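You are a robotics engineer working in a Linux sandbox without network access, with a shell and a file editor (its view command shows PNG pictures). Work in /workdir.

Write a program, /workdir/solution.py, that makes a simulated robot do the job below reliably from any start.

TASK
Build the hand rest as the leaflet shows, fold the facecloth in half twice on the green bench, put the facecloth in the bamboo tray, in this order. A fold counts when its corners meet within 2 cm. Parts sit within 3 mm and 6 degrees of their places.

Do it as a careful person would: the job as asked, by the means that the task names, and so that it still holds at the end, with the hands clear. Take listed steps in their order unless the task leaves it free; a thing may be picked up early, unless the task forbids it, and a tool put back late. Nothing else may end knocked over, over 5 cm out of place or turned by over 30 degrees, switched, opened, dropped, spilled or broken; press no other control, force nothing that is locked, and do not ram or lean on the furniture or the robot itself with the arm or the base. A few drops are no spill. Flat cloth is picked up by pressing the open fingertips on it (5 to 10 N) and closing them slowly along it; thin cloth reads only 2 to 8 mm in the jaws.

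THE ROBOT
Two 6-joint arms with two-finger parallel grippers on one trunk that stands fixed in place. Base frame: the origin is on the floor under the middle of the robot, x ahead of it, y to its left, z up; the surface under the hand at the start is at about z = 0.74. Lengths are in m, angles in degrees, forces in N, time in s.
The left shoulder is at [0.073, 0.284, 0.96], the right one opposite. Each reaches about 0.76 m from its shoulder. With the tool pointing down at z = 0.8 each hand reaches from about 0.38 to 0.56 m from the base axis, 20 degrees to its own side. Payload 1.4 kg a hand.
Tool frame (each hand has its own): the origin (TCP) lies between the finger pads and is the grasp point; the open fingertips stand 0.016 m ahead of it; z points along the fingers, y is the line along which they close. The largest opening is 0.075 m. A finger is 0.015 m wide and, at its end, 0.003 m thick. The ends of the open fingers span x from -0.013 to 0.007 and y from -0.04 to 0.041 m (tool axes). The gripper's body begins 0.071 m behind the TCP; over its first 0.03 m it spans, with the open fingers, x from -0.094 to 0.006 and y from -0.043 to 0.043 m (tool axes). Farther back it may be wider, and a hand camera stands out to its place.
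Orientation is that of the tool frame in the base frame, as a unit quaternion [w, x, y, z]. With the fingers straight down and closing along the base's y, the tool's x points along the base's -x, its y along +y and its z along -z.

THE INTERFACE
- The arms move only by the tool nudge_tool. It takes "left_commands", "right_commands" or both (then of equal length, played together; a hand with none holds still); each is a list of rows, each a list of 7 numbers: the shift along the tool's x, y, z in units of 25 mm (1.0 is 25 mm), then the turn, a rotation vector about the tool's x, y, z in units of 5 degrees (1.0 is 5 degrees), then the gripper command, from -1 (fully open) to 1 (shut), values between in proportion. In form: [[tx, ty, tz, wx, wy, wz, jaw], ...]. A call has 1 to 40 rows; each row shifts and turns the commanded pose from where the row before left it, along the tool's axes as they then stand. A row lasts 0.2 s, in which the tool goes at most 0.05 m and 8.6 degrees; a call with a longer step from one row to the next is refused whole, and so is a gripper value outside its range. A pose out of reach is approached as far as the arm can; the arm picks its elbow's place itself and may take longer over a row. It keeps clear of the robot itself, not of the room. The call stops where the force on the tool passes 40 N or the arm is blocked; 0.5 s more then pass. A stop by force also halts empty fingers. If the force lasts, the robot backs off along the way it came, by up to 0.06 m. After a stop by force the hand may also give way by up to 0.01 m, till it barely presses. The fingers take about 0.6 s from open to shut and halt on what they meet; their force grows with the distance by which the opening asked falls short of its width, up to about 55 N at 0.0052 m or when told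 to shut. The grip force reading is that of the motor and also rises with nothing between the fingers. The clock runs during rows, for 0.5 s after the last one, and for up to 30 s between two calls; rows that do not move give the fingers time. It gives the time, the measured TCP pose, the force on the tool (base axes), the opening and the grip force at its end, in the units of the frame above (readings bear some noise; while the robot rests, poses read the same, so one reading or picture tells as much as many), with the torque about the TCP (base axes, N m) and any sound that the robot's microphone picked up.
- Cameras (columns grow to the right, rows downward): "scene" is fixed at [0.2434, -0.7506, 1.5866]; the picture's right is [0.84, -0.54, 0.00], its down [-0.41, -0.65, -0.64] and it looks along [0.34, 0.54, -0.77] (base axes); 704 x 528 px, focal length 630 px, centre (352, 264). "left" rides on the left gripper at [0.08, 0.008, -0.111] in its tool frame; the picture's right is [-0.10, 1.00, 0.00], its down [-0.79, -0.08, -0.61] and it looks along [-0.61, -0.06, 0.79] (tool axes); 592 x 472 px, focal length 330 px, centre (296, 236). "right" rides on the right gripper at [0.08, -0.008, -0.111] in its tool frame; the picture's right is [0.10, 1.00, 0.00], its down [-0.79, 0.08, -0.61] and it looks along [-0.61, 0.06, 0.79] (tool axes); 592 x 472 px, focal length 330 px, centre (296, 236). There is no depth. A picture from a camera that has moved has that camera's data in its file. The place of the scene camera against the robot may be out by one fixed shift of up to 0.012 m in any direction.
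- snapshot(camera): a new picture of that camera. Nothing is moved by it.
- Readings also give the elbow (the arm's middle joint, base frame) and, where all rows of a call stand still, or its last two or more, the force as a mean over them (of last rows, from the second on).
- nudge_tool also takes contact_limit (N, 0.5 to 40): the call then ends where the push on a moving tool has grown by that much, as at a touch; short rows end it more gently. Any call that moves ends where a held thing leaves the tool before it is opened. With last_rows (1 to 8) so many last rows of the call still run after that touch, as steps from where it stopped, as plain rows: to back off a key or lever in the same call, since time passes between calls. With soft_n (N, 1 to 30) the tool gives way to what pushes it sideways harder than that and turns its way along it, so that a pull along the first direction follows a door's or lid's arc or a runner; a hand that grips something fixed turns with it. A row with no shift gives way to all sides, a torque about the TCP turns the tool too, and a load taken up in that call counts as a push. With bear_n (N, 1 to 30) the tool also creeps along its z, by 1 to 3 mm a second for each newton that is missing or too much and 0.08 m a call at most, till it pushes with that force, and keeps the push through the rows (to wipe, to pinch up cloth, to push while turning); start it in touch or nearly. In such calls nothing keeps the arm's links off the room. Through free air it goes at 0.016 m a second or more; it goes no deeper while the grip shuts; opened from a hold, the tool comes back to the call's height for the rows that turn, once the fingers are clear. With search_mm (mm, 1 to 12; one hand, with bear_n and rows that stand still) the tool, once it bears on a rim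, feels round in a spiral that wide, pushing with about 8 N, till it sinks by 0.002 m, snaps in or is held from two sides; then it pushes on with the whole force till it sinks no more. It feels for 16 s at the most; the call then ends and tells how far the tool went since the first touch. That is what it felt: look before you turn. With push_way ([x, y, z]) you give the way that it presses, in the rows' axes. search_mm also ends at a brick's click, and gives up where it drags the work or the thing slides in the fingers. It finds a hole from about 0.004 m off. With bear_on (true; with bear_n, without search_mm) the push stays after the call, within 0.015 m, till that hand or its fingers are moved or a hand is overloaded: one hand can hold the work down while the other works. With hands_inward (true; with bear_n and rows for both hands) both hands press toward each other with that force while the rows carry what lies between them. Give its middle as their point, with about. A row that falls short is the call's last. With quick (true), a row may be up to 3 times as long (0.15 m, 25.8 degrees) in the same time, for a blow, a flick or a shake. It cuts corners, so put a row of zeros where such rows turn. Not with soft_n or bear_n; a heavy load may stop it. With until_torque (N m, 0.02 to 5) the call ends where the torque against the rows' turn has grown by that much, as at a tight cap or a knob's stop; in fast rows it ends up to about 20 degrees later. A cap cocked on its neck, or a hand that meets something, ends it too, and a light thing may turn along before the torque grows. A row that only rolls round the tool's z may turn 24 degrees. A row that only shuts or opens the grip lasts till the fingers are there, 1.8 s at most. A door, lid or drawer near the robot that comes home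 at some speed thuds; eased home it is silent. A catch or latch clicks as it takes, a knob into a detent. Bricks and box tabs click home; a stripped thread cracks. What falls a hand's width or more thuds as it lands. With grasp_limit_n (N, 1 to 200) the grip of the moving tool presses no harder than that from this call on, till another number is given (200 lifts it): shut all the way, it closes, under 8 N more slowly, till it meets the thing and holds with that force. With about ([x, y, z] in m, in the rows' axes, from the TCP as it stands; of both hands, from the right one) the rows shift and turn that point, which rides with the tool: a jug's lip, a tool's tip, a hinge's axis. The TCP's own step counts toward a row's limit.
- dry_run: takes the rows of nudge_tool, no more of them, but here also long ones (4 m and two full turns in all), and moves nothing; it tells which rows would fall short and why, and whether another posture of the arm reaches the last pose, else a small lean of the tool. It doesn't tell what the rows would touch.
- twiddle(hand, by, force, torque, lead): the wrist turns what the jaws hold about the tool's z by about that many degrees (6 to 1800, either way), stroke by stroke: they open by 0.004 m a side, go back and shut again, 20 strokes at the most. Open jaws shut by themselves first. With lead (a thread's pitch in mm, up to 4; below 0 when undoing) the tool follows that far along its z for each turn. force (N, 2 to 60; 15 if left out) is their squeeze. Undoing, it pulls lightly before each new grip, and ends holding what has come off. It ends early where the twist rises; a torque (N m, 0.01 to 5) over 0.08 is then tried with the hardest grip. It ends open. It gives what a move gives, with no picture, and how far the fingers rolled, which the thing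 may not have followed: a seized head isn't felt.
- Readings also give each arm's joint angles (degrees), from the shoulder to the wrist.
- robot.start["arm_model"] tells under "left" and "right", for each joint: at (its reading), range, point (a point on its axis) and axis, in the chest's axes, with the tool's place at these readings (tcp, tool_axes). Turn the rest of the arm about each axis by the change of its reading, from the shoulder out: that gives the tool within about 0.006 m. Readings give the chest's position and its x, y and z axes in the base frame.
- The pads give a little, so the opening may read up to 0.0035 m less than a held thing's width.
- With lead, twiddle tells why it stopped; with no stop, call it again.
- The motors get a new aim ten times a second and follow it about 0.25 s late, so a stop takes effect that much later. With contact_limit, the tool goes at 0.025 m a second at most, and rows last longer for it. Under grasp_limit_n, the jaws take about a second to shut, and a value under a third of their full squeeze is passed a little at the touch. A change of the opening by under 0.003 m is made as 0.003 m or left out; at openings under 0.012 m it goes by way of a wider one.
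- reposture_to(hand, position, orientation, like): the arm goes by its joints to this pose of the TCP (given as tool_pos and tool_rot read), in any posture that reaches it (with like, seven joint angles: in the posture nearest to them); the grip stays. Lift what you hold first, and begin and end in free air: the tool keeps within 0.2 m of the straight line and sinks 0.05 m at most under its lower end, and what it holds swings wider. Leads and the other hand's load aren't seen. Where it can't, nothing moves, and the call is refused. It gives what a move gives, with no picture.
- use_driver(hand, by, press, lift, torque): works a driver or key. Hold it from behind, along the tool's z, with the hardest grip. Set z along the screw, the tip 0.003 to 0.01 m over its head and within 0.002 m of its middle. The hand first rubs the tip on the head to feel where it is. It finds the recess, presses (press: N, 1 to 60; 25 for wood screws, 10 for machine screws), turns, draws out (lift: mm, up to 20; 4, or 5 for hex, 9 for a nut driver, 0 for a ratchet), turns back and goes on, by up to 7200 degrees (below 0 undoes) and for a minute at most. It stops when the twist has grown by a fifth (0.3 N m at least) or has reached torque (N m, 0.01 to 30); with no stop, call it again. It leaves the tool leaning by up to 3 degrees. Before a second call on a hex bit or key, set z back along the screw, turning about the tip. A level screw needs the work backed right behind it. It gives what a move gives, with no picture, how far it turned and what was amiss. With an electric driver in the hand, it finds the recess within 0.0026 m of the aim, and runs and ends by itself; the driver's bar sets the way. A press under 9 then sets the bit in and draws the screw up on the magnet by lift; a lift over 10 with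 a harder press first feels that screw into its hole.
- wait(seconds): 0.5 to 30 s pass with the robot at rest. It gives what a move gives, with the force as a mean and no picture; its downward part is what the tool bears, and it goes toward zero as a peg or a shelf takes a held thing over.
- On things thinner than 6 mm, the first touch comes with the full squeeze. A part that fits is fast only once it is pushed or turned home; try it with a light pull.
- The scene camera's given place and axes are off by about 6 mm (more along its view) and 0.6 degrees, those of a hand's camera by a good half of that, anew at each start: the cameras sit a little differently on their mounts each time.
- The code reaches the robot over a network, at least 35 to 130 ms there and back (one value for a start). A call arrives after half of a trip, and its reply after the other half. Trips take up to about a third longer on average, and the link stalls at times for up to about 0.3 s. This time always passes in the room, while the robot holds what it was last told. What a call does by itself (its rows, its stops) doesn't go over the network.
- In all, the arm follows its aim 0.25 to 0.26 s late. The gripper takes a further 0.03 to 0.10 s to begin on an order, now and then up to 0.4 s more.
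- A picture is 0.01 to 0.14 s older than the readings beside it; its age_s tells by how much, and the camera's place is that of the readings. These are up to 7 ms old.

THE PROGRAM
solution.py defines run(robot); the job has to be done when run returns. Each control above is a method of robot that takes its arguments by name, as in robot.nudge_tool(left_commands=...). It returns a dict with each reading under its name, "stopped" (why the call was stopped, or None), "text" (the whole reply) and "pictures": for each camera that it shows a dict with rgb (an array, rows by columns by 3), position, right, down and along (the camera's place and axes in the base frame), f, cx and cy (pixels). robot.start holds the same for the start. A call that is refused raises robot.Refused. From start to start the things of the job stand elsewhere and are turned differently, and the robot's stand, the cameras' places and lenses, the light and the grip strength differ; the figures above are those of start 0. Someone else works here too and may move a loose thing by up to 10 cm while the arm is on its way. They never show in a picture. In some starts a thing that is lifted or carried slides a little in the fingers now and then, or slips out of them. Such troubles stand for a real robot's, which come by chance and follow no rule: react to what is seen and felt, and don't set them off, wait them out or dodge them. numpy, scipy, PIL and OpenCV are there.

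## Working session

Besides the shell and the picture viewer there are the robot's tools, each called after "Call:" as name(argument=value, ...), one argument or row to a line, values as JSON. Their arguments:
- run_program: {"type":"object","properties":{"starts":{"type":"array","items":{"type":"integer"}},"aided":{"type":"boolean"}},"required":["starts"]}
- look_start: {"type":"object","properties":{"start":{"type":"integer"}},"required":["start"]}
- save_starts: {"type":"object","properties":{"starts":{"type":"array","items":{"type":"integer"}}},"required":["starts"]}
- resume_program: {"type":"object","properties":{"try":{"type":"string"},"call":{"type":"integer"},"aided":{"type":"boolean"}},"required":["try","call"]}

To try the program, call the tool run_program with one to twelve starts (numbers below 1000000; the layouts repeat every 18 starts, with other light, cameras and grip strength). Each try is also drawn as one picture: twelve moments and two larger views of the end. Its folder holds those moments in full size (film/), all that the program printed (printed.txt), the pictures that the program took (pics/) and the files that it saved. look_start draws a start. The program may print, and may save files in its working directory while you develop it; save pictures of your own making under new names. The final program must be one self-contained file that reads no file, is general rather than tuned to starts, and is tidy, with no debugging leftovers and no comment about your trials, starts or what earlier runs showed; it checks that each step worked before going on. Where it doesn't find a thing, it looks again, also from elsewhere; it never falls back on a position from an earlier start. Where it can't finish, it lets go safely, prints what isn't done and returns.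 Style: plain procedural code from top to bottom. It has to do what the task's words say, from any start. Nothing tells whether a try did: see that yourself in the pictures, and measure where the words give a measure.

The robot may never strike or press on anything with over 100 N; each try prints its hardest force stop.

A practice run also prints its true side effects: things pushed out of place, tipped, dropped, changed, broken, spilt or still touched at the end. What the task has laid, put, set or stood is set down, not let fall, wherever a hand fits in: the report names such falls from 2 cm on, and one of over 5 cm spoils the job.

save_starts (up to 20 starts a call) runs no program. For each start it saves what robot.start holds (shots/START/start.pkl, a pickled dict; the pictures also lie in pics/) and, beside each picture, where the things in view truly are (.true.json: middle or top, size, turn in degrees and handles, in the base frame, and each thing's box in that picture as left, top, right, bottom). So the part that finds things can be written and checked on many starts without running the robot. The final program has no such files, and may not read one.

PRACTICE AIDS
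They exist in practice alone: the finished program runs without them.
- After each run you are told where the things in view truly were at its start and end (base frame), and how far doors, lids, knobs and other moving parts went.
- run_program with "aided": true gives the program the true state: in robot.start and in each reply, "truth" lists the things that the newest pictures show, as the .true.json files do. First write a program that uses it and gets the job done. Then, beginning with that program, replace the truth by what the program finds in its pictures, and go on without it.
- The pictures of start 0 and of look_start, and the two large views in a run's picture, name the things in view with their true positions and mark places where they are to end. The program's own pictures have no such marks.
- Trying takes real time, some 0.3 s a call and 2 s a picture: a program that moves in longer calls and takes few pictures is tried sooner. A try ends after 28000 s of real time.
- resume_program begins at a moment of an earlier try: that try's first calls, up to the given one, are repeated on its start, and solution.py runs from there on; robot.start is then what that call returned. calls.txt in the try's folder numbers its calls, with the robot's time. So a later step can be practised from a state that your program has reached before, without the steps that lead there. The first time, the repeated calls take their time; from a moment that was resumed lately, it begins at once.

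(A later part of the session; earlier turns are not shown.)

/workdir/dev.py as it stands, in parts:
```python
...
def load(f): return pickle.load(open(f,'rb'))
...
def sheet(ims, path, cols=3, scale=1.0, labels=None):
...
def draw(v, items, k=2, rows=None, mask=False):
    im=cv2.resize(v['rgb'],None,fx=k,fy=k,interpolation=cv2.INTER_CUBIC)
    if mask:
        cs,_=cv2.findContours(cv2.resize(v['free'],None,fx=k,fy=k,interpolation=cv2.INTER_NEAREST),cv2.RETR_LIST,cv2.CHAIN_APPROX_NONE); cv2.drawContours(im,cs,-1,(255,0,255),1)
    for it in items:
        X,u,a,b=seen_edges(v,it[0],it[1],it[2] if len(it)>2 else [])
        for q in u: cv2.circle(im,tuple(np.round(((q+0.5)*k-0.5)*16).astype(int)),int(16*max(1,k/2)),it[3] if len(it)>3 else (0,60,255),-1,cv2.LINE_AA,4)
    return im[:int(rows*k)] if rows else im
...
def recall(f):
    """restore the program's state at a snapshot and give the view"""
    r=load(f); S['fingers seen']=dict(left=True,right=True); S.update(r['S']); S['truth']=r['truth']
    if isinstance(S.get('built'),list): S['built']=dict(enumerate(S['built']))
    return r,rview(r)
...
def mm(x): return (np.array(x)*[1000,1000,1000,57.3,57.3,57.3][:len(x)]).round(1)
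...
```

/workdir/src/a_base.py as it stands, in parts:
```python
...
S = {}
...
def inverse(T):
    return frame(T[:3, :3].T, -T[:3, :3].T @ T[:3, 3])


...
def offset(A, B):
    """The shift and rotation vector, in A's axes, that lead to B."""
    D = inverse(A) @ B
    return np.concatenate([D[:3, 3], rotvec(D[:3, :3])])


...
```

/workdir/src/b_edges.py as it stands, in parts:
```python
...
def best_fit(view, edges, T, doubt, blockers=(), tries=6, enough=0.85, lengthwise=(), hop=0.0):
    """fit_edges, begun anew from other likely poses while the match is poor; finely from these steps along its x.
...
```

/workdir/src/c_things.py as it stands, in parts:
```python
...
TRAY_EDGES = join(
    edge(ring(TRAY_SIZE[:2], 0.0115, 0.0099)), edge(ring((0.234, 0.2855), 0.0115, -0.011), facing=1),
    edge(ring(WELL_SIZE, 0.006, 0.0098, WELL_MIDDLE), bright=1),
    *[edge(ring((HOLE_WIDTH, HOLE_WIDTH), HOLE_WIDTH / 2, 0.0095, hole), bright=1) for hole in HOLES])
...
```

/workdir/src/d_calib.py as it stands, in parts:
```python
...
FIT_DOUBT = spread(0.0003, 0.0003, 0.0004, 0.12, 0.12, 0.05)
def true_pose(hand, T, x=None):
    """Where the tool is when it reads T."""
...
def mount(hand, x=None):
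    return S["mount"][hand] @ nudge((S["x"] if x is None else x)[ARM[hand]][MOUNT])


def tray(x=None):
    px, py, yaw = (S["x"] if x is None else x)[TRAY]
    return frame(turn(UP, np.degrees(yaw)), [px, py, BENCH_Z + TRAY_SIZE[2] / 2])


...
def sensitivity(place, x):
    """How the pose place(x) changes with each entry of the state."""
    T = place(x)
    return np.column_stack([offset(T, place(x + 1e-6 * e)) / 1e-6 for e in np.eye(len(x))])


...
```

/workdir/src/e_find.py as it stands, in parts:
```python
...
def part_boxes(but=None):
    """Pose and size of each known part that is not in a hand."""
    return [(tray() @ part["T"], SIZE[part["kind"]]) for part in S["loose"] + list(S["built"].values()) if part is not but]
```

```bash
cd /workdir && cat src/f_reach.py src/h_cloth.py src/z_dev.py
```

```text
# ---------------------------------------------------------------- moving among things

def box_points(low, high, step):
    grid = np.stack(np.meshgrid(*[np.linspace(a, b, int((b - a) / step) + 2) for a, b in zip(low, high)]), -1).reshape(-1, 3)
    return grid[(np.isclose(grid, low) | np.isclose(grid, high)).any(1)]


FINGER_POINTS = np.vstack([FINGER_OUT[:1], FINGER_IN[:2], walk(FINGER_OUT, 0.008)[0], walk(FINGER_IN, 0.008)[0]])
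BODY_POINTS = np.vstack([box_points((-0.094, -0.055, -0.10), (0.008, 0.055, -0.071), 0.022),
                         box_points((-0.08, -0.036, -0.21), (-0.008, 0.036, -0.13), 0.04),
                         box_points((0.03, -0.025, -0.135), (0.10, 0.025, -0.095), 0.03)])


def gripper_points(width):
    finger = FINGER_POINTS + [0, width / 2, 0]
    return np.vstack([finger, finger * [1, -1, 1], BODY_POINTS])


OPEN_GRIPPER = gripper_points(MAX_OPENING)


def slack(hand, T):
    """Degrees left to the nearest joint stop; a nearly straight arm and the robot's own stand count as stops."""
    arm, (q, stretch), points = S["arm"][hand], joints(hand, T), apply(T, OPEN_GRIPPER)
    stand = np.maximum(np.maximum(points[:, 0] - 0.167, points[:, 2] - 0.877), np.abs(points[:, 1]) - 0.425).min()
    column = np.linalg.norm(points[:, :2] - arm["base"][:2], axis=1).min() - 0.078
    return min((q - arm["range"][:, 0]).min(), (arm["range"][:, 1] - q).min(), 150 - q[2], 1000 * min(stretch - 0.008, stand, column))


def within_reach(hand, T):
    """T, with the tool leaning outward as little as the arm needs to get there."""
    axis = way(heading_of(T[:3, 3] - S["arm"][hand]["base"]) - 90)
    options = [frame(turn(axis, lean) @ T[:3, :3], T[:3, 3]) for lean in range(0, 43, 3)]
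    return max(options, key=lambda P: min(slack(hand, P), 3.0))


def obstacles(but=None):
    if not S["bamboo"]:
        return []
    return part_boxes(but) + [(tray() @ frame(np.eye(3), middle), size) for middle, size in TRAY_BOXES]


def clearance(points, boxes):
    """The least distance from these points to the boxes and the bench."""
    least = points[:, 2].min() - BENCH_Z
    for B, size in boxes:
        gap = np.abs((points - B[:3, 3]) @ B[:3, :3]) - np.array(size) / 2
        least = min(least, (np.linalg.norm(np.maximum(gap, 0), axis=1) + np.minimum(gap.max(1), 0)).min())
    return least


def go(hand, *goals, **options):
    """Straight legs to true poses."""
    return move(hand, *[reading_for(hand, goal) for goal in goals], **options)


def travel(hand, goal, load=None, width=None, speed=0.2, but=None):
    """Rise as little as is needed to clear everything, swing over, and come down to goal."""
    boxes, points = obstacles(but), gripper_points(max(S["jaw"][hand], opening(hand), width or 0))
    points = points if load is None else np.vstack([points, load])
    for _ in range(3):
        start = here(hand)
        for height in np.arange(min(start[2, 3], goal[2, 3]), 1.2, 0.01):
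            A, B = (within_reach(hand, shifted(T, UP * (height - T[2, 3]))) if height > T[2, 3] else T for T in (start, goal))
            path = sweep(hand, A, B)
            checks = [blend(P, Q, s) for P, Q in zip([A] + path, path) for s in (0, 0.5, 1)]
            if all(clearance(apply(T, points), boxes) > 0.014 for T in checks):
                break
        A, B = reading_for(hand, A), reading_for(hand, B)
        reply = move(hand, *[A][:int(height > start[2, 3])], *sweep(hand, A, B), speed=speed, width=width)
        if not (reply["short"] or reply["stopped"]) or np.linalg.norm(pose(hand)[:3, 3] - B[:3, 3]) < 0.02:
            return go(hand, goal, speed=speed) if height > goal[2, 3] else reply
    return reply


def correct(hand, goal):
    """Add what the soft arm still lacks of goal to its command."""
    miss = offset(pose(hand), reading_for(hand, goal))
    return move(hand, S["aim"][hand] @ nudge(miss), speed=0.06)


def settle(hand, goal, within=0.0012, tries=3):
    for _ in range(tries):
        miss = offset(here(hand), goal)
        if np.linalg.norm(miss[:3]) + 0.04 * np.linalg.norm(miss[3:]) < within or correct(hand, goal)["stopped"]:
            break


def ease_off(hand):
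    """Take the push off what the hand bears on: a stop on touch sets its command to where it is."""
    for _ in range(3):
        if move(hand, shifted(S["aim"][hand], -0.008 * UP), speed=0.02, contact_limit=0.5)["stopped"]:
            break


def rise(hand, height, speed=0.08):
    """Lift straight up by at least about this much."""
    top = pose(hand)[2, 3] + height
    for _ in range(4):
        if pose(hand)[2, 3] < top - 0.006:
            reply = move(hand, shifted(S["aim"][hand], (top - pose(hand)[2, 3]) * UP), speed=speed)
            if reply["stopped"] or reply["short"]:
                break


def vantage(hand, target, distance, swing=0.0):
    """A pose from which the hand's camera sees target above the fingers, or as near to one as the arm gets."""
    base, options = S["arm"][hand]["base"], []
    for more in np.arange(0, 0.3, 0.03):
        for pitch in range(-20, 45, 5):
            T = down_pose([0, 0, 0], heading_of(target - base) + swing, pitch)
            T = shifted(T, target - apply(T @ S["mount"][hand], (distance + more) * unit([0, -0.27, 1])))
            room = min(slack(hand, T) - 8, 500 * (np.linalg.norm((T[:3, 3] - base)[:2]) - 0.16), 500 * (T[0, 3] - 0.16))
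            options.append((abs(pitch) + 300 * more - 20 * min(room, 0), T))
    return min(options, key=lambda option: option[0])[1]


def parking(hand):
    base = S["arm"][hand]["base"]
    heading = 45 * np.sign(base[1])
    return down_pose(base * [1, 1, 0] + 0.24 * way(heading) + 0.97 * UP, heading)


def park(hand):
    if np.linalg.norm(here(hand)[:3, 3] - parking(hand)[:3, 3]) > 0.04:
        travel(hand, parking(hand), width=MAX_OPENING, speed=0.25)


def other(hand):
    return HANDS[1 - HANDS.index(hand)]


# ---------------------------------------------------------------- seeing the cloth and the free bench

CLOTH_Z = BENCH_Z + 0.004
MAP_LOW, MAP_HIGH, MAP_STEP = np.array([-0.05, -0.55]), np.array([0.95, 0.95]), 0.0025
UNSEEN, OTHER, GREEN, PINK = range(4)


def colours(view):
    """Each pixel's class: the bench's green, the cloth's pink or something else."""
    red, yellow, _ = np.moveaxis(tints(view["smooth"]), -1, 0)
    green = (red < -0.04) & (yellow - red > 0.15)
    pink = (red > 0.14) & (red - 1.6 * yellow > 0.14)
    classes = np.select([pink, green], [PINK, GREEN], OTHER).astype(np.uint8)
    paint_boxes(classes, view, part_boxes(), OTHER)
    return classes * view["free"]


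def chart(view, z=CLOTH_Z):
    """The picture's classes laid out on the bench."""
    _, pixels, seen = top_view(view, z, MAP_LOW, MAP_HIGH, MAP_STEP)
    return sample(colours(view), pixels, nearest=True) * seen


def cells(points):
    """The chart's column and row for places on the bench."""
    return ((np.asarray(points)[..., :2] - MAP_LOW) / MAP_STEP)[..., ::-1]


def places(columns_rows, z=CLOTH_Z):
    xy = MAP_LOW + MAP_STEP * np.asarray(columns_rows, float)[..., ::-1]
    return np.concatenate([xy, np.full_like(xy[..., :1], z)], -1)


def disc(radius):
    return cv2.getStructuringElement(cv2.MORPH_ELLIPSE, (2 * int(round(radius / MAP_STEP)) + 1,) * 2)


def cloth_in(classes):
    """The cloth in a chart: its cells, outline, area and middle, and the places where it runs out of sight."""
    pink = cv2.morphologyEx((classes == PINK).astype(np.uint8), cv2.MORPH_CLOSE, disc(0.0025))
    contours = cv2.findContours(pink, cv2.RETR_EXTERNAL, cv2.CHAIN_APPROX_NONE)[0]
    contour = max(contours, key=cv2.contourArea, default=None)
    if contour is None or cv2.contourArea(contour) * MAP_STEP ** 2 < 0.003:
        return None
    mask = cv2.drawContours(np.zeros_like(pink), [contour], 0, 1, -1)
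    outline = places(contour[:, 0])
    hidden = sample(cv2.dilate((classes == UNSEEN).astype(np.uint8), disc(0.005)), contour[:, 0], nearest=True) > 0
    return dict(mask=mask, outline=outline, area=mask.sum() * MAP_STEP ** 2, hidden=outline[hidden],
                middle=places(np.argwhere(mask).mean(0)[::-1]))


def lookout(hand, target, avoid=None):
    """A high pose from which the camera sees the bench round target as steeply and as freely as may be."""
    base, options = S["arm"][hand]["base"], []
    for swing in range(-90, 91, 30):
        for pitch in range(-30, 31, 10):
            for roll in range(-30, 31, 10):
                R = down_pose([0, 0, 0], heading_of(target - base) + swing, pitch, roll)
                ray = apply(R @ S["mount"][hand], unit([0, -0.27, 1])) - (R @ S["mount"][hand])[:3, 3]
                for distance in (0.55, 0.48):
                    T = shifted(R, target - distance * ray - (R @ S["mount"][hand])[:3, 3])
                    cost = np.degrees(np.arccos(-ray[2])) + 150 * (0.55 - distance) + 0.05 * abs(swing)
                    cost += 20 * max(0, 6 - slack(hand, T)) + 500 * max(0, 0.2 - T[0, 3])
                    if avoid is not None:
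                        cost += max(0, 60 - np.degrees(np.linalg.norm(offset(avoid, T)[3:])))
                    options.append((cost, T))
    return min(options, key=lambda option: option[0])[1]


def survey(hand, target):
    """Look from above till the whole cloth is seen; gives the cloth."""
    classes, T = None, None
    for _ in range(4):
        T = lookout(hand, target, T)
        travel(hand, T, width=MAX_OPENING, speed=0.25)
        view = look(hand)
        see_tray(view, part_boxes())
        new = chart(view)
        cloth = cloth_in(new)
        if classes is None or (cloth and not len(cloth["hidden"])):
            classes = new
        else:
            classes = np.where(classes == UNSEEN, new, classes)
        note_bench(new)
        cloth = cloth_in(classes)
        log('  survey', hand, cloth and (round(cloth['area'], 4), len(cloth['hidden']), cloth['middle'][:2]))  #dev
        if cloth and len(cloth["hidden"]) < 4:
            break
        if cloth:
            target = (cloth["middle"] + cloth["hidden"].mean(0)) / 2
    S["cloth"] = cloth
    S["chart"] = classes  #dev
    return cloth


def note_bench(classes):
    """Add a chart to what is known of the bench, and find what stands on it besides the tray."""
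    S["bench"] = np.maximum(S["bench"], np.minimum(classes, GREEN))
    free = cv2.morphologyEx((S["bench"] == GREEN).astype(np.uint8), cv2.MORPH_CLOSE, disc(0.008))
    S["free"] = cv2.morphologyEx(free, cv2.MORPH_OPEN, disc(0.012))
    rest = np.zeros_like(free)
    if S["free"].any():
        cv2.fillConvexPoly(rest, cv2.convexHull(cv2.findNonZero(S["free"])), 1)
    corners = apply(tray(), ring(np.add(TRAY_SIZE[:2], 0.09), 0.02, 0)[0])
    cv2.fillConvexPoly(rest, np.round(cells(corners)).astype(np.int32), 0)
    rest = cv2.morphologyEx(rest * (S["bench"] == OTHER) * (1 - free), cv2.MORPH_OPEN, disc(0.015))
    S["distance"] = cv2.distanceTransform(1 - rest, cv2.DIST_L2, 3) * MAP_STEP


def corners_of(cloth, arm=0.03):
    """The outline's corners in turn: place, inward direction, angle and index on the outline."""
    outline = walk(np.vstack([cloth["outline"], cloth["outline"][:1]]), 0.002)[0]
    outline = ndimage.gaussian_filter1d(outline, 1.0, axis=0, mode="wrap")
    if np.cross(outline, np.roll(outline, -1, 0))[:, 2].sum() < 0:
        outline = outline[::-1]
    n = int(arm / 0.002)
    ahead, back = np.roll(outline, -n, 0) - outline, np.roll(outline, n, 0) - outline
    angles = np.degrees(np.arctan2(np.cross(ahead, back)[:, 2], (ahead * back).sum(1))) % 360
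    peaks = np.flatnonzero((angles == ndimage.minimum_filter1d(angles, 2 * n, mode="wrap")) & (angles < 150))
    return outline, [dict(p=outline[k], inward=unit(unit(ahead[k]) + unit(back[k])), angle=angles[k], index=k) for k in peaks]


# ---------------------------------------------------------------- dev only
import pickle, time, os
np.set_printoptions(precision=4, suppress=True, linewidth=200)
NAME = {'leg': 'brass leg', 'bridge': 'walnut bridge', 'cushion': 'wrist cushion'}

def truth(name, key='centre'):
    return [t for t in S.get('truth') or [] if t['name'] == NAME.get(name, name) and key in t]

def tframe(t): return frame(turn(UP, t['yaw']), t['centre'])

def log(*a):
    with open('log.txt', 'a') as f: print(f"[{S['now']['t']:6.1f}]", *a, file=f)

def slim(r): return {k: v for k, v in r.items() if k not in ('pictures', 'truth', 'arm_model')}

class Spy:
    def __init__(self, robot):
        self.r = robot; self.Refused = robot.Refused; self.start = robot.start; self.n = 0
        if 'arm_model' not in self.start:
            self.start = dict(self.start, arm_model=pickle.load(open('/workdir/shots/0/start.pkl', 'rb'))['arm_model'])
    def snapshot(self, camera):
        r = self.r.snapshot(camera=camera); self.n += 1
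        if 'truth' in r: S['truth'] = r['truth']
        import inspect as _inspect
        tag = S.pop('tag', None) or [f.function for f in _inspect.stack(0)[1:] if f.function not in ('look', 'snap', '<listcomp>', '<dictcomp>')][0]
        keep = {k: S[k] for k in S if k not in ('robot', 'now', 'truth', 'arm', 'views')}
        p = dict(r['pictures'][camera]); p['rgb'] = np.asarray(p['rgb'], np.uint8)
        pickle.dump(dict(pic=p, cam=camera, tag=tag, truth=r.get('truth'), now=slim(S['now']), S=keep), open(f'snap_{self.n:03d}_{camera}_{tag}.pkl', 'wb'))
        return r
    def __getattr__(self, name):
        def call(**kw):
            r = getattr(self.r, name)(**kw)
            with open('calls.pkl', 'ab') as f: pickle.dump(dict(name=name, kw=kw, reply=slim(r), aim=dict(S['aim'])), f)
            return r
        return call

def snap(cam, tag=''):
    S['tag'] = tag
    return S['robot'].snapshot(camera=cam)['pictures'][cam]

def dev_begin(robot):
    spy = Spy(robot); begin(spy); S['truth'] = robot.start.get('truth')

def show(tag, hand):
    r = S['now']
    D = inverse(S['aim'][hand]) @ pose(hand)
    log(f"{tag:10s} {hand[0]} p={here(hand)[:3,3] if 'x' in S else pose(hand)[:3,3]} err={((pose(hand)[:3,3]-S['aim'][hand][:3,3])*1000).round(1)} rot={np.degrees(rotvec(D[:3,:3])).round(1)} F={r[hand+'_contact_force']} open={r[hand+'_opening']} ff={r[hand+'_finger_force']} stop={r['stopped']}")

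def mm(x): return (np.array(x) * [1000, 1000, 1000, 57.3, 57.3, 57.3][:len(x)]).round(1)

def in_tray(kind):
    t = truth('bamboo tray')
    if not t: return []
    T = tframe(t[0])
    return [(mm(apply(inverse(T), p['centre'])).tolist(), round(wrap(p['yaw'] - t[0]['yaw'], 180)), p.get('tilt')) for p in truth(kind)]

def off_truth(kind, T):
    t = truth('bamboo tray')
    if not t or not truth(kind): return ''
    mine = apply(inverse(tray()), T[:3, 3])
    return 'err ' + str(mm(min((mine - apply(inverse(tframe(t[0])), p['centre']) for p in truth(kind)), key=np.linalg.norm)))

def cloth():
    t = truth('facecloth')
    return t[0] if t else None

def cshow(tag, cam='scene'):
    snap(cam, tag); c = cloth()
    if c:
        C = np.array(c['own_corners'])
        log(tag, {k: v for k, v in c.items() if k not in ('name', 'box', 'corners')}, 'sides', np.linalg.norm(C - np.roll(C, -1, 0), axis=1).round(3))
    return c
```

```bash
cd /workdir && cat src/g_build.py
```

```text
# ---------------------------------------------------------------- the hand rest

GRIP_HEIGHT = dict(leg=0.010, bridge=0.0025, cushion=0.0045)
BRIDGE = 2


def locate_tray(hand, guesses, load=None):
    """Look where the tray is thought to be, and round about, till all of it is seen; calibrate the hand on it."""
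    spots = list(guesses) + [np.array([x, y * np.sign(S["arm"][hand]["base"][1]), BENCH_Z])
                             for x, y in ((0.42, 0.3), (0.42, 0.05), (0.35, 0.5), (0.55, 0.2))]
    for _ in range(8):
        if not spots:
            break
        travel(hand, vantage(hand, spots.pop(0), 0.40), load, MAX_OPENING if load is None else None)
        view = look(hand)
        fit = search_tray(view)
        log('locate', hand, fit['share'], fit['count'], fit['T'][:3, 3])  #dev
        if fit["share"] > 0.78 and fit["count"] > (250 if S["built"] else 330):
            moved = offset(tray(), fit["T"])
            if not S["bamboo"] or hand in S["bamboo"] or np.linalg.norm(moved[:2]) > 0.06 or abs(moved[5]) > 0.2:
                loosen(TRAY, np.eye(3), 0.0)
                S["x"][TRAY] = [*fit["T"][:2, 3], np.radians(heading_of(fit["T"][:3, 0]))]
            if see_tray(view, part_boxes(), fit["T"])["good"]:
                if hand not in S["bamboo"]:
                    note_bamboo(view)
                if hand in S["bamboo"]:
                    return view
        if fit["share"] > 0.7 and len(guesses) < 4:
            guesses = [*guesses, fit["T"][:3, 3]]
            spots.insert(0, fit["T"][:3, 3] + 0.03 * way(120 * len(guesses)))
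    raise Unfinished("the tray was not found")


def find_tray(start):
    """First finding of the tray, beginning with what the pictures at the start suggest."""
    views = [hand_view(hand, start["pictures"][hand]) for hand in HANDS] + [view_of(start["pictures"]["scene"])]
    fit = max((search_tray(view) for view in views), key=lambda fit: fit["merit"] + fit["count"] / 3000)
    hand = min(HANDS, key=lambda h: np.linalg.norm(fit["T"][:3, 3] - S["arm"][h]["base"]))
    park(other(hand))
    return locate_tray(hand, [fit["T"][:3, 3]])


def tray_view(hand, more=()):
    """A picture from where the hand is, set right by the tray; None if the tray is not where it was."""
    view = look(hand)
    fit = see_tray(view, part_boxes() + list(more))
    log('  tray', round(fit['share'], 2), fit['count'])  #dev
    return view if fit["good"] or fit["count"] < 60 else None


def overview(hand, swing=0.0, aside=(0, 0, 0), distance=0.36, more=()):
    if hand in S["bamboo"]:
        travel(hand, vantage(hand, tray()[:3, 3] + aside, distance, swing), width=MAX_OPENING)
        view = tray_view(hand, more)
        if view:
            return view
    return locate_tray(hand, [tray()[:3, 3]])


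def note_parts(view):
    """Bring the list of loose parts up to date with a picture."""
    built = [(tray() @ part["T"], SIZE[part["kind"]]) for part in S["built"].values()]
    for kind in SIZE:
        found = [dict(kind=kind, T=inverse(tray()) @ T) for T in find_parts(view, kind, built)]
        missed = [part for part in S["loose"] if part["kind"] == kind and
                  all(np.linalg.norm(part["T"][:3, 3] - new["T"][:3, 3]) > 0.035 for new in found)]
        left = sum(seat[0] == kind for index, seat in enumerate(SEATS) if index not in S["built"])
        S["loose"] = [part for part in S["loose"] if part["kind"] != kind] + (found + missed)[:left]
    log('  loose', [(p['kind'][0], mm(p['T'][:3, 3]).tolist(), round(float(p['T'][2, 2]), 1)) for p in S['loose']])  #dev


def loose_parts(hand, kind):
    """The known loose parts of this kind; while parts are missing, look for them from several sides."""
    looks = [(30, (0, 0, 0)), (-30, (0, 0, 0)), (35, 0.13 * way(-90)), (-35, 0.13 * way(90)), (0, 0.14 * way(180)), (0, 0.12 * way(0))]
    for count, (swing, aside) in enumerate(looks + [(None, None)]):
        parts = [part for part in S["loose"] if part["kind"] == kind]
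        if parts and (count >= 2 or len(S["loose"]) + len(S["built"]) == len(SEATS)):
            return parts
        if swing is None:
            raise Unfinished("no loose %s was found" % kind)
        note_parts(overview(hand, swing, aside))


def seat_pose(index):
    """Where a part is to sit; a cushion's place goes by the bridge as it was last seen."""
    kind, middle, _ = SEATS[index]
    if kind == "cushion" and BRIDGE in S["built"]:
        return tray() @ S["built"][BRIDGE]["T"] @ frame(np.eye(3), np.subtract(middle, SEATS[BRIDGE][1]))
    return tray() @ frame(np.eye(3), middle)


def likes(kind, T):
    """The poses that look the same as T and leave the part's y axis level."""
    if kind != "leg":
        return [T @ frame(turn(UP, yaw), 0) for yaw in (0, 180)]
    axis = T[:3, 2] * np.sign(T[2, 2] or 1)
    if axis[2] > 0.9:
        return [frame(np.column_stack([np.cross(y, axis), y, axis]), T[:3, 3])
                for y in (unit(np.cross(axis, way(yaw))) for yaw in range(0, 360, 15))]
    return [frame(np.column_stack([np.cross(y, z), y, z]), T[:3, 3])
            for z in (axis, -axis) for y in (unit(np.cross(UP, axis)), unit(np.cross(axis, UP)))]


def grip_on(kind, pitch):
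    """The tool's pose in the frame of a part that it holds."""
    T = down_pose([0, 0, GRIP_HEIGHT[kind] + 0.012 * (abs(pitch) > 45)], 0, pitch)
    return shifted(T, 0.002 * T[:3, 0] - (0.008 - 0.002 * (kind == "leg")) * T[:3, 2])


def jaws_for(kind):
    return min(SIZE[kind][1] + 0.022, MAX_OPENING)


def awkwardness(hand, T, width, boxes):
    """Cost of working at a pose: little reach or room left, a leaning tool, little of the tray in view."""
    lean = np.degrees(np.arccos(np.clip(-T[2, 2], -1, 1)))
    if lean > 66:
        return 1e4
    reach = min(slack(hand, T), slack(hand, shifted(T, 0.05 * UP)) + 2)
    if reach < -10:
        return 1e3 - reach
    room = clearance(apply(T, gripper_points(width)), boxes)
    c = apply(inverse(T @ S["mount"][hand]) @ tray(), TRAY_EDGES["p"][::6])
    u, v = (c[:, :2] / np.maximum(c[:, 2:], 0.01)).T
    seen = ((np.abs(u) < 0.88) & (v > -0.7) & (v < 0.4 * np.abs(u) - 0.1)).mean()
    return 15 * max(0, 9 - reach) + 3e4 * max(0, 0.002 - room) + lean / 2 + 0.05 * abs(joints(hand, T)[0][5]) + 40 * max(0, 0.4 - seen)


def plan_grip(hand, part, index):
    """The grip that best suits both taking the part and seating it: cost, the tool in the part's frame, the part."""
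    kind, boxes, plans = part["kind"], obstacles(part), []
    T = tray() @ part["T"]
    for pitch in range(-25, 36, 5) if abs(T[2, 2]) > 0.9 else [-65, -60, -55, -50, 50, 55, 60, 65]:
        grip = grip_on(kind, pitch)
        put = min(awkwardness(hand, G @ grip, SIZE[kind][1] + 0.012, boxes) for G in likes(kind, seat_pose(index)))
        plans += [(put + awkwardness(hand, P @ grip, jaws_for(kind), boxes), inverse(T) @ P @ grip, part) for P in likes(kind, T)]
    return min(plans, key=lambda plan: plan[0])


def follow_part(hand, part):
    """Look at a loose part from near by; False if it is no longer there."""
    view = tray_view(hand)
    if not view:
        return False
    doubt = spread(0.003, 0.003, 0.002, 2, 2, 3) if part.get("perched") else spread(0.004, 0.004, 0.0005, 0.3, 0.3, 3)
    fit = fit_part(view, part["kind"], tray() @ part["T"], doubt, part_boxes(part))
    log('  part', round(fit['share'], 2), fit['count'], round(fit['colour'], 2), mm(offset(tray() @ part['T'], fit['T'])), off_truth(part['kind'], fit['T']))  #dev
    if fit["good"]:
        part["T"] = inverse(tray()) @ fit["T"]
    return fit["good"]


def forget(part):
    S["loose"] = [known for known in S["loose"] if known is not part]


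def holding(hand, kind):
    return SIZE[kind][1] - 0.009 < opening(hand) < SIZE[kind][1] + 0.004


def take_part(hand, part, grip):
    """Pick a part up; gives its pose in the tool's frame, or None if it was gone or is not held."""
    kind = part["kind"]
    goal = lambda height=0.0: shifted(tray() @ part["T"] @ grip, height * UP)
    travel(hand, goal(0.05), width=jaws_for(kind))
    there = follow_part(hand, part)
    if there:
        correct(hand, goal(0.03))
        there = not correct(hand, goal())["stopped"]
        settle(hand, goal(), 0.002)
        there = there and follow_part(hand, part)
    forget(part)
    if there:
        settle(hand, goal(), 0.003)
        held = inverse(here(hand)) @ tray() @ part["T"]
        squared = Rotation.from_rotvec(np.cross(held[:3, :3] @ grip[:3, 1], [0, 1, 0])).as_matrix()
        set_jaws(hand, 0.0, 4)
        show('closed', hand)  #dev
        if holding(hand, kind):
            return frame(squared @ held[:3, :3], held[:3, 3] * [1, 0, 1])
        set_jaws(hand, jaws_for(kind), 3)
    go(hand, shifted(here(hand), 0.06 * UP), speed=0.1)
    return None


def in_hand(view, kind, held):
    """How the part lies in the fingers, and whether it has slid from where it was held."""
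    tool, T = view["tool"], view["tool"] @ held
    edges = edges_of(kind, min(1.0, (opening(view["hand"]) + 0.0013) / SIZE[kind][1]))
    near = fit_edges(view, edges, T, in_axes(held[:3, :3], spread(0.001, 0.001, 0.001, 0.5, 0.7, 0.5)), scales=SCALES[2:])
    far = best_fit(view, edges, T, in_axes(held[:3, :3], spread(0.007, 0.001, 0.007, 0.5, 8, 0.5)), (), 8, 0.95, (-0.5, 0.5, -1, 1))
    worth = [fit["share"] + colour_match(view, kind, fit["T"], []) for fit in (near, far)]
    slid = near["share"] < 0.65 and far["share"] > 0.7 and worth[1] > worth[0] + 0.25
    log('  hand', [(round(f['share'], 2), f['count'], round(w, 2), mm(np.kron(np.eye(2), held[:3, :3]) @ offset(T, f['T']))[[0, 2, 4]].tolist()) for f, w in zip((near, far), worth)], 'SLID' * int(slid), off_truth(kind, (far if slid else near)['T']))  #dev
    return inverse(tool) @ (far if slid else near)["T"], slid


def see_bridge(view, blockers):
    """Bring the seated bridge's pose up to date, for it has some play on its legs."""
    bridge, seat = S["built"][BRIDGE], seat_pose(BRIDGE)
    fit = best_fit(view, edges_of("bridge"), tray() @ bridge["T"], spread(0.001, 0.001, 0.0005, 0.2, 0.2, 0.4), blockers + part_boxes(bridge))
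    log('  bridge', round(fit['share'], 2), fit['count'], mm(offset(seat, fit['T'])), off_truth('bridge', fit['T']))  #dev
    if fit["share"] > 0.6 and fit["count"] > 30 and np.linalg.norm(offset(seat, fit["T"])[:3]) < 0.005:
        bridge["T"] = inverse(tray()) @ fit["T"]


def seat_part(hand, index, held):
    """Carry the part to its place and sink it in."""
    kind, _, depth = SEATS[index]
    if held[2, 2] > 0:
        held = held @ frame(turn([1, 0, 0], 180), 0)
    spin = inverse(seat_pose(index)) @ min(likes(kind, seat_pose(index)), key=lambda G: awkwardness(
        hand, G @ inverse(held), SIZE[kind][1] + 0.012, obstacles()))
    taken = held
    goal = lambda gap: shifted(seat_pose(index) @ spin @ inverse(held), (depth + gap) * UP)
    travel(hand, goal(0.016), apply(held, SURFACE[kind][::3]), speed=0.13)
    for attempt in range(4):
        for gap in (0.011, 0.007, 0.004):
            if not holding(hand, kind):
                return
            view = tray_view(hand, [(here(hand) @ held, SIZE[kind])])
            if not view:
                view = locate_tray(hand, [tray()[:3, 3]], apply(held, SURFACE[kind][::3]))
                travel(hand, goal(0.016), apply(held, SURFACE[kind][::3]), speed=0.13)
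                continue
            held, slid = in_hand(view, kind, taken)
            taken = held if slid else taken
            if kind == "cushion":
                see_bridge(view, [(view["tool"] @ held, SIZE[kind])])
            correct(hand, goal(gap))
        for _ in range(4):
            if np.linalg.norm((here(hand) @ held)[:2, 3] - seat_pose(index)[:2, 3]) > 0.0007:
                correct(hand, goal(0.003))
        log('  over', mm(offset(seat_pose(index) @ spin, here(hand) @ held)))  #dev
        if np.linalg.norm((here(hand) @ held)[:2, 3] - seat_pose(index)[:2, 3]) > 0.004 and attempt < 3:
            continue
        if attempt % 2 == 0:
            move(hand, shifted(S["aim"][hand], -(depth + 0.022) * UP), speed=0.03)
        else:
            play({hand: [S["aim"][hand]] * 5}, bear_n=12, search_mm=4, push_way=list(map(float, -pose(hand)[2, :3])))
        high = (here(hand) @ held)[2, 3] - seat_pose(index)[2, 3]
        show('pressed', hand); log('  high', round(high * 1000, 1), mm(offset(seat_pose(index) @ spin, here(hand) @ held)))  #dev
        ease_off(hand)
        show('eased', hand)  #dev
        if high < max(0.25 * depth, 0.002) or attempt == 3:
            return
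        rise(hand, depth + 0.012 - high)


def misfit(view, index):
    """By how much the part's outline lies off its place in the picture (None if little of it is seen), and its pose."""
    kind, seat = SEATS[index][0], seat_pose(index)
    others = [(shifted(B, -0.0015 * UP), size) for B, size in part_boxes() if np.linalg.norm(B[:3, 3] - seat[:3, 3]) > 0.01]
    others += [(tray() @ frame(np.eye(3), TRAY_BOXES[0][0]), TRAY_BOXES[0][1])]
    fit = fit_part(view, kind, seat, spread(0.003, 0.003, 0.003, 2.5, 2.5, 2), others)
    X, u, across, _ = seen_edges(view, edges_of(kind), fit["T"], others)
    if len(X) < 30:
        return None, fit["T"]
    shift = ((u - project(view, apply(seat @ inverse(fit["T"]), X))) * across).sum(1)
    off = np.percentile(np.abs(shift) * np.linalg.norm(X - view["T"][:3, 3], axis=1) / view["f"], 90)
    log('  sits', index, round(fit['share'], 2), fit['count'], round(fit['colour'], 2), mm(offset(seat, fit['T'])), 'off', round(off * 1000, 1), in_tray(kind))  #dev
    return off if fit["share"] > 0.6 and (fit["colour"] > 0.2 or fit["share"] > 0.8) else np.inf, fit["T"]


def inspect(hand, indices):
    """Look at these parts from the side of the rest; one that two pictures show out of place counts as loose again."""
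    seat = seat_pose(BRIDGE)
    swing = wrap(heading_of(seat[:3, 1]) - heading_of(seat[:3, 3] - S["arm"][hand]["base"]), 180)
    swing = float(np.clip(swing, -45, 45))
    doubted = {index: [] for index in indices}
    for turned in (swing, 0.4 * swing - 25 * np.sign(swing or 1), 0.7 * swing):
        view = overview(hand, turned, 0.8 * (seat[:3, 3] - tray()[:3, 3]), 0.28)
        if max(S["built"]) > BRIDGE:
            see_bridge(view, [])
        for index in list(doubted):
            off, T = misfit(view, index)
            if off is not None:
                doubted[index].append((off, T))
                if off < 0.0017:
                    del doubted[index]
        if all(len(sightings) >= 2 for sightings in doubted.values()):
            break
    for index, sightings in doubted.items():
        if sightings:
            off, T = min(sightings, key=lambda sighting: sighting[0])
            part = S["built"].pop(index)
            if np.isfinite(off):
                S["loose"].append(dict(part, T=inverse(tray()) @ T, perched=True))
    return view


def build_hand_rest(hand):
    for _ in range(14):
        missing = [index for index in range(len(SEATS)) if index not in S["built"]]
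        if not missing:
            return
        index, kind = missing[0], SEATS[missing[0]][0]
        parts = loose_parts(hand, kind)
        parts = [part for part in parts if part.get("perched")] or parts
        cost, grip, part = min((plan_grip(hand, part, index) for part in parts), key=lambda plan: plan[0])
        log('=====', index, kind, hand, round(cost), mm(part['T'][:3, 3]), 'lean', np.degrees(np.arccos(min(1, -grip[2, 2]))).round())  #dev
        if cost > 1000:
            forget(part)
            continue
        held = take_part(hand, part, grip)
        if held is not None:
            seat_part(hand, index, held)
            S["built"][index] = dict(kind=kind, T=inverse(tray()) @ seat_pose(index))
            set_jaws(hand, SIZE[kind][1] + 0.014, 3)
            rise(hand, 0.05)
            loosen(TRAY, np.diag([0.001, 0.001, 0.007]) ** 2)
            inspect(hand, [k for k in S["built"] if SEATS[k][0] == kind])
        if index not in S["built"] and not any(part.get("perched") for part in S["loose"]):
            note_parts(overview(hand))
    raise Unfinished("the hand rest is not complete")
```

```bash
cd /workdir && cat exp/e8.py exp/v1.py dev.py exp/e6.py exp/t15.py; ls shots | head -40; ls runs/012_start0 runs/012_start0/film | head -80
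```

```text
def prepare(robot):
    dev_begin(robot); start_filter(S['robot'].start)
    S.update(loose=[], built={}, bamboo={}, bench=0, cloth=None)
    view = find_tray(S['robot'].start); note_parts(view); first = view['hand']
    park(first)
    locate_tray(other(first), [tray()[:3, 3]])
    return first

def run(robot):
    first = prepare(robot)
    park('right')
    c = survey('left', np.array([0.45, 0.25, 0.74]))
    log([ (k['p'][:2].round(3).tolist(), round(k['angle'])) for k in corners_of(c)[1]], cloth()['own_corners'])
    c = survey('left', c['middle'])
    log([ (k['p'][:2].round(3).tolist(), round(k['angle'])) for k in corners_of(c)[1]], cloth()['own_corners'])
    park('left')
    c = survey('right', np.array([0.42, 0.1, 0.74]))
    if c: log([ (k['p'][:2].round(3).tolist(), round(k['angle'])) for k in corners_of(c)[1]], cloth()['own_corners'])
    snap('scene', 'end')
exec(open('/workdir/dev.py').read())
PAL=np.array([[0,0,0],[110,90,60],[60,170,90],[255,80,160]],np.uint8)
ims=[]
for d in sorted(glob.glob(f'/workdir/runs/{sys.argv[1]}_start*')):
    fs=sorted(glob.glob(d+'/snap_*survey*'))
    if not fs: 
        ims+=[load(f)['pic']['rgb'] for f in sorted(glob.glob(d+'/snap_*locate*'))[1:5]]; continue
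    ims+=[load(f)['pic']['rgb'] for f in (fs[0],fs[1],fs[-1])]
    r=load(sorted(glob.glob(d+'/snap_*'))[-1]); s=r['S']
    im=PAL[s['bench']].copy(); im[s['distance']==0]=(255,255,0); im[s['cloth']['mask']>0]=PAL[3]
    im=im[::-1,::-1]; ims.append(np.ascontiguousarray(im)[:,:592])
sheet(ims,'/workdir/pics/a.png',4,0.55)
import glob, pickle, json, sys, os
src=''.join(open(f).read() for f in sorted(glob.glob('/workdir/src/[a-y]_*.py')))
exec(compile(src,'lib','exec'))
np.set_printoptions(precision=4, suppress=True, linewidth=200)
def load(f): return pickle.load(open(f,'rb'))
def start(s): return load(f'/workdir/shots/{s}/start.pkl')
class _R: pass
_r=_R(); _r.start=start(0); begin(_r); start_filter(_r.start)
def sheet(ims, path, cols=3, scale=1.0, labels=None):
    h=max(i.shape[0] for i in ims); w=max(i.shape[1] for i in ims)
    rows=(len(ims)+cols-1)//cols
    M=np.zeros((rows*h,cols*w,3),np.uint8)
    for k,i in enumerate(ims):
        if i.ndim==2: i=np.dstack([i]*3)
        M[(k//cols)*h:(k//cols)*h+i.shape[0],(k%cols)*w:(k%cols)*w+i.shape[1]]=i
        if labels: cv2.putText(M,str(labels[k]),((k%cols)*w+4,(k//cols)*h+int(14/scale)),cv2.FONT_HERSHEY_SIMPLEX,0.45/scale,(255,255,0),max(1,int(1/scale)))
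    if scale!=1: M=cv2.resize(M,None,fx=scale,fy=scale,interpolation=cv2.INTER_AREA if scale<1 else cv2.INTER_CUBIC)
    cv2.imwrite(path,M[...,::-1])
def tframe(t): return frame(turn(UP,t['yaw']), t['centre'])
def things(r,name): return [t for t in r['truth'] if t['name']==name and 'centre' in t]
def rview(r):
    S['now']=r['now']
    return view_of(r['pic']) if r['cam']=='scene' else hand_view(r['cam'],r['pic'])
def restart(s):
    st=start(s) if isinstance(s,int) else s
    _r.start=st; begin(_r); start_filter(st)
def draw(v, items, k=2, rows=None, mask=False):
    im=cv2.resize(v['rgb'],None,fx=k,fy=k,interpolation=cv2.INTER_CUBIC)
    if mask:
        cs,_=cv2.findContours(cv2.resize(v['free'],None,fx=k,fy=k,interpolation=cv2.INTER_NEAREST),cv2.RETR_LIST,cv2.CHAIN_APPROX_NONE); cv2.drawContours(im,cs,-1,(255,0,255),1)
    for it in items:
        X,u,a,b=seen_edges(v,it[0],it[1],it[2] if len(it)>2 else [])
        for q in u: cv2.circle(im,tuple(np.round(((q+0.5)*k-0.5)*16).astype(int)),int(16*max(1,k/2)),it[3] if len(it)>3 else (0,60,255),-1,cv2.LINE_AA,4)
    return im[:int(rows*k)] if rows else im
NAME={'brass leg':'leg','walnut bridge':'bridge','wrist cushion':'cushion'}
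def calls(d):
    out=[]
    with open(d+'/calls.pkl','rb') as f:
        try:
            while True: out.append(pickle.load(f))
        except EOFError: return out
def recall(f):
    """restore the program's state at a snapshot and give the view"""
    r=load(f); S['fingers seen']=dict(left=True,right=True); S.update(r['S']); S['truth']=r['truth']
    if isinstance(S.get('built'),list): S['built']=dict(enumerate(S['built']))
    return r,rview(r)
def log(*a): pass
def mm(x): return (np.array(x)*[1000,1000,1000,57.3,57.3,57.3][:len(x)]).round(1)
def in_tray(k): return []
def off_truth(*a): return ''
def show(*a): pass
S.update(loose=[],built={},bamboo={})

def run(robot):
    dev_begin(robot); start_filter(S['robot'].start)
    S.update(loose=[], built={}, bamboo={})
    view = find_tray(S['robot'].start); note_parts(view); hand = view['hand']
    log([in_tray(k) for k in SIZE])
    build_hand_rest(hand)
    print([in_tray(k) for k in SIZE], S['now']['t'])
exec(open('/workdir/dev.py').read())
d='/workdir/runs/'+sys.argv[1]; ims=[]
for f in sorted(glob.glob(d+'/snap_*')):
    r=load(f)
    for t in map(float,sys.argv[2:]):
        if abs(r['now']['t']-t)<0.3:
            ims.append(r['pic']['rgb'][:380]); print(f,[(p['centre'],p['yaw'],p['tilt']) for p in things(r,'brass leg')], r['now'][r['cam']+'_tool_pos'])
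sheet(ims,'/workdir/pics/a.png',2,1.3)
0
1
10
11
12
13
14
15
16
17
2
3
4
5
6
7
8
9
runs/012_start0:
calls.pkl
calls.txt
film
film.png
log.txt
pics
printed.txt
snap_001_right_locate_tray.pkl
snap_002_left_locate_tray.pkl
snap_003_left_locate_tray.pkl
snap_004_left_locate_tray.pkl
snap_005_left_locate_tray.pkl
snap_006_left_locate_tray.pkl
snap_007_left_locate_tray.pkl
solution.py

runs/012_start0/film:
00_0s.png
01_11s.png
02_11s.png
03_21s.png
04_27s.png
05_34s.png
06_34s.png
07_45s.png
08_54s.png
09_59s.png
10_59s.png
11_59s.png
```

View /workdir/start0/pics/000_scene.png

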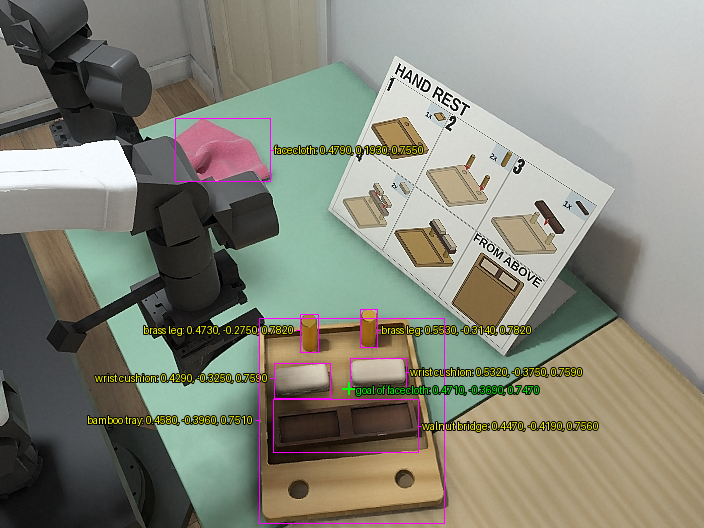

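```bash
cd /workdir && cat exp/common.py exp/e3.py; cat runs/012_start0/log.txt; cat runs/012_start15/log.txt; nproc; free -g
```

```text
def resync(*hands):
    for h in hands: S['aim'][h] = pose(h)

def tip_pose(p, heading, pitch=0, roll=0):
    T = down_pose(p, heading, pitch, roll)
    return shifted(T, -TIP * T[:3, 2])

def best_pose(hand, p, closing, spread=0, margin=6):
    best = None
    for flip in (90, -90):
        for d in np.arange(-spread, spread + 1, 10):
            for pitch in range(-20, 41, 5):
                T = tip_pose(p, closing + flip + d, pitch)
                s = min(slack(hand, T), slack(hand, shifted(T, [0, 0, 0.05])))
                cost = abs(pitch) + 0.5 * abs(d) + 30 * max(0, margin - s) + 0.05 * abs(joints(hand, T)[0][5])
                if best is None or cost < best[0]: best = (cost, T, s)
    return best[1], best[2]

def lean_to(hand, T, margin=6):
    """the pose T, tipped outward about the fingertips as far as needed to reach it"""
    tip = apply(T, [0, 0, TIP]); axis = np.cross(unit((tip - S['arm'][hand]['base']) * [1, 1, 0]), UP)
    for a in range(0, 70, 3):
        R = turn(axis, a) @ T[:3, :3]
        L = frame(R, tip - TIP * R[:, 2])
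        if slack(hand, L) >= margin: return L
    log('cannot reach', hand, tip)
    return L

def at(T, p):
    return frame(T[:3, :3], np.array(p) - TIP * T[:3, 2])

def pinch(poses, width=0.04, force=7):
    hs = list(poses)
    move_both({h: [shifted(T, [0, 0, 0.07])] for h, T in poses.items()}, widths={h: width for h in hs})
    move_both({h: [shifted(T, [0, 0, 0.008])] for h, T in poses.items()}, speed=0.1)
    play({h: [S['aim'][h]] * 6 for h in hs}, bear_n=force)
    for h in hs: show('bear', h)
    play({h: [S['aim'][h]] * 7 for h in hs}, {h: np.linspace(width, 0, 8)[1:] for h in hs}, bear_n=force)
    for h in hs: show('closed', h)
    move_both({h: [shifted(S['aim'][h], [0, 0, 0.04])] for h in hs}, speed=0.1)
    for h in hs: show('lifted', h)
    resync(*hs)

def home(hands=HANDS):
    move_both({h: [down_pose([0.26, 0.3 if h == 'left' else -0.3, 0.97], 0)] for h in hands})

def run(robot):
    dev_begin(robot)
    t0 = time.time()
    c = cshow('start'); C = np.array(c['own_corners']); mid = np.array(c['centre'])
    bench = truth('green bench', 'top')[0]; edge = bench['top'][0] - 0.3475
    h = 'left'
    # drag
    shift = np.array([0.47, 0.04, 0]) - C[2] * [1, 1, 0]
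    p = mid + 0.045 * unit(shift); p[2] = 0.76
    T, s = best_pose(h, p, heading_of(shift), 40); log('drag', shift, s)
    pinch({h: T}, 0.05); snap(h, 'pinched')
    move(h, shifted(pose(h), shift), speed=0.1); show('dragged', h)
    set_jaws(h, 0.05, 2)
    move(h, shifted(pose(h), [0, 0, 0.1]))
    home(); c = cshow('dragged'); C = np.array(c['own_corners'])
    e = unit((C[3] - C[2]) * [1, 1, 0]); n = np.cross(UP, e)
    poses = {}
    for h, k, d in (('right', 2, unit(e + n)), ('left', 3, unit(n - e))):
        p = C[k] + 0.025 * d; p[2] = 0.746
        poses[h], s = best_pose(h, p, heading_of(d), 20); log(h, p, s)
    pinch(poses); snap('left', 'pinched'); snap('right', 'pinched')
    y0 = 0.05; W = 0.225
    R0 = {'right': down_pose([0, 0, 0], 45), 'left': down_pose([0, 0, 0], -45)}
    def both(points, **kw):
        move_both({h: [lean_to(h, at(R0[h], [x, y0 + (W if h == 'left' else 0), z])) for x, z in points] for h in HANDS}, **kw)
        for h in HANDS: show('both', h)
    both([(0.44, 0.86), (0.44, 1.06)], speed=0.12); cshow('hang')
    both([(0.54, 1.05)], speed=0.12)
    both([(0.54, 0.98), (0.42, 0.85), (0.29, 0.76)], speed=0.1); cshow('laid')
    play({h: [S['aim'][h]] * 2 for h in HANDS}, {h: 0.035 for h in HANDS})
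    move_both({h: [shifted(S['aim'][h], [0, 0, 0.08])] for h in HANDS})
    home(); cshow('end'); snap('left', 'end')
    print('wall', time.time() - t0, S['now']['t'])
[  13.2] locate right 0.9135653376579285 427 [ 0.4618 -0.41    0.7576]
[  13.2]   loose [('l', [-50.1, -115.7, 30.5], 1.0), ('l', [39.5, -116.0, 30.6], 1.0), ('b', [0.3, 24.6, 6.4], 1.0), ('c', [56.2, -54.3, 7.6], 1.0), ('c', [-57.5, -55.0, 7.8], 1.0)]
[  26.6] locate left 0.5607442855834961 511 [ 0.5108 -0.3969  0.7338]
[  34.2] locate left 0.6473187804222107 110 [ 0.8598 -0.1193  0.7526]
[  39.0] locate left 0.955407440662384 187 [ 0.4688 -0.4113  0.7574]
[  44.7] locate left 0.5743314623832703 417 [ 0.4746 -0.3767  0.7482]
[  54.0] locate left 0.36092662811279297 201 [0.5432 0.1548 0.7579]
[  59.2] locate left 0.45538997650146484 197 [ 0.8121 -0.2115  0.7503]
[  13.5] locate right 0.9537665843963623 379 [ 0.3292 -0.2999  0.7554]
[  13.5]   loose [('l', [38.9, -115.6, 31.0], 1.0), ('l', [-50.7, -115.6, 30.8], 1.0), ('b', [-0.1, 24.7, 6.1], 1.0), ('c', [-57.3, -51.4, 7.9], 1.0), ('c', [55.7, -51.3, 7.2], 1.0)]
[  26.4] locate left 0.8075500726699829 316 [ 0.2854 -0.2515  0.7602]
[  30.9] locate left 0.7642096877098083 429 [ 0.3212 -0.3125  0.7641]
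[  35.7] locate left 0.7519326210021973 216 [ 0.2529 -0.1973  0.7662]
[  40.7] locate left 0.8050150275230408 390 [ 0.3258 -0.3114  0.7631]
[  46.8]   survey left (np.float64(0.0418), 48, array([0.5324, 0.2149]))
[  54.2]   survey left (np.float64(0.042), 0, array([0.5326, 0.2145]))
[  54.2] [([0.404, 0.128], 65), ([0.481, 0.114], 141), ([0.555, 0.11], 89), ([0.621, 0.113], 103), ([0.662, 0.128], 83), ([0.566, 0.355], 102), ([0.444, 0.268], 136), ([0.413, 0.247], 102)] [[0.416, 0.235, 0.743], [0.364, 0.121, 0.757], [0.588, 0.155, 0.743], [0.527, 0.345, 0.746]]
[  61.6]   survey left (np.float64(0.0443), 0, array([0.5379, 0.2039]))
[  61.6] [([0.488, 0.106], 142), ([0.666, 0.125], 85), ([0.566, 0.349], 98), ([0.45, 0.265], 147), ([0.415, 0.238], 111), ([0.406, 0.121], 64)] [[0.416, 0.235, 0.743], [0.364, 0.121, 0.757], [0.588, 0.155, 0.743], [0.527, 0.345, 0.746]]
[  75.3]   survey right (np.float64(0.0409), 0, array([0.5156, 0.187 ]))
[  75.3] [([0.384, 0.112], 79), ([0.437, 0.098], 121), ([0.634, 0.125], 91), ([0.557, 0.327], 91), ([0.436, 0.251], 128), ([0.401, 0.223], 101)] [[0.416, 0.235, 0.743], [0.364, 0.121, 0.757], [0.588, 0.155, 0.743], [0.527, 0.345, 0.746]]
2
               total        used        free      shared  buff/cache   available
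Mem:               3           0           3           0           0           3
Swap:              0           0           0
```

```bash
cd /workdir && cat > exp/v2.py <<'EOF'
exec(open('/workdir/dev.py').read())
import time
ims=[];labels=[]
for d in sorted(glob.glob('/workdir/runs/012_start*')):
    fs=sorted(glob.glob(d+'/snap_*locate*'))
    first=load(fs[0])['cam']
    fs=[f for f in fs if load(f)['cam']!=first][:1]
    for f in fs:
        r,v=recall(f); hand=v['hand']; t=time.time()
        place=lambda x: inverse(true_pose(hand, v["read"], x) @ mount(hand, x)) @ tray(x)
        H=sensitivity(place,S['x']); doubt=H@S['P']@H.T+FIT_DOUBT; T=v['T']@place(S['x'])
        fit=best_fit(v,TRAY_EDGES,T,doubt,part_boxes(),60,0.9,hop=0.007)
        print(f[-45:],round(fit['share'],2),fit['count'],mm(offset(T,fit['T'])),round(time.time()-t,1))
        ims.append(draw(v,[(TRAY_EDGES,T,[],(255,0,0)),(TRAY_EDGES,fit['T'],part_boxes())],2,300)); labels.append(f[-45:])
sheet(ims,'/workdir/pics/a.png',2,0.7,labels)
EOF
python3 exp/v2.py
```

```text
runs/012_start0/snap_002_left_locate_tray.pkl 0.64 405 [ -9.5  -7.7 -10.6   1.6  -0.9   5.7] 2.8
uns/012_start11/snap_002_left_locate_tray.pkl 0.89 397 [20.9 -1.1 -4.   1.2 -2.5 -2.5] 3.1
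uns/012_start12/snap_002_left_locate_tray.pkl 0.86 400 [-15.1   3.5 -11.5   0.5   3.7  -1.7] 3.1
uns/012_start13/snap_005_left_locate_tray.pkl 0.89 410 [-5.5 11.5  8.9 -3.  -0.5  1.4] 3.2
uns/012_start15/snap_002_left_locate_tray.pkl 0.95 415 [14.8 11.5 22.2  2.3 -4.   0.3] 2.6
ns/012_start17/snap_002_right_locate_tray.pkl 0.96 392 [-5.9 -6.3 -2.  -1.4  0.9  1.9] 2.9
```

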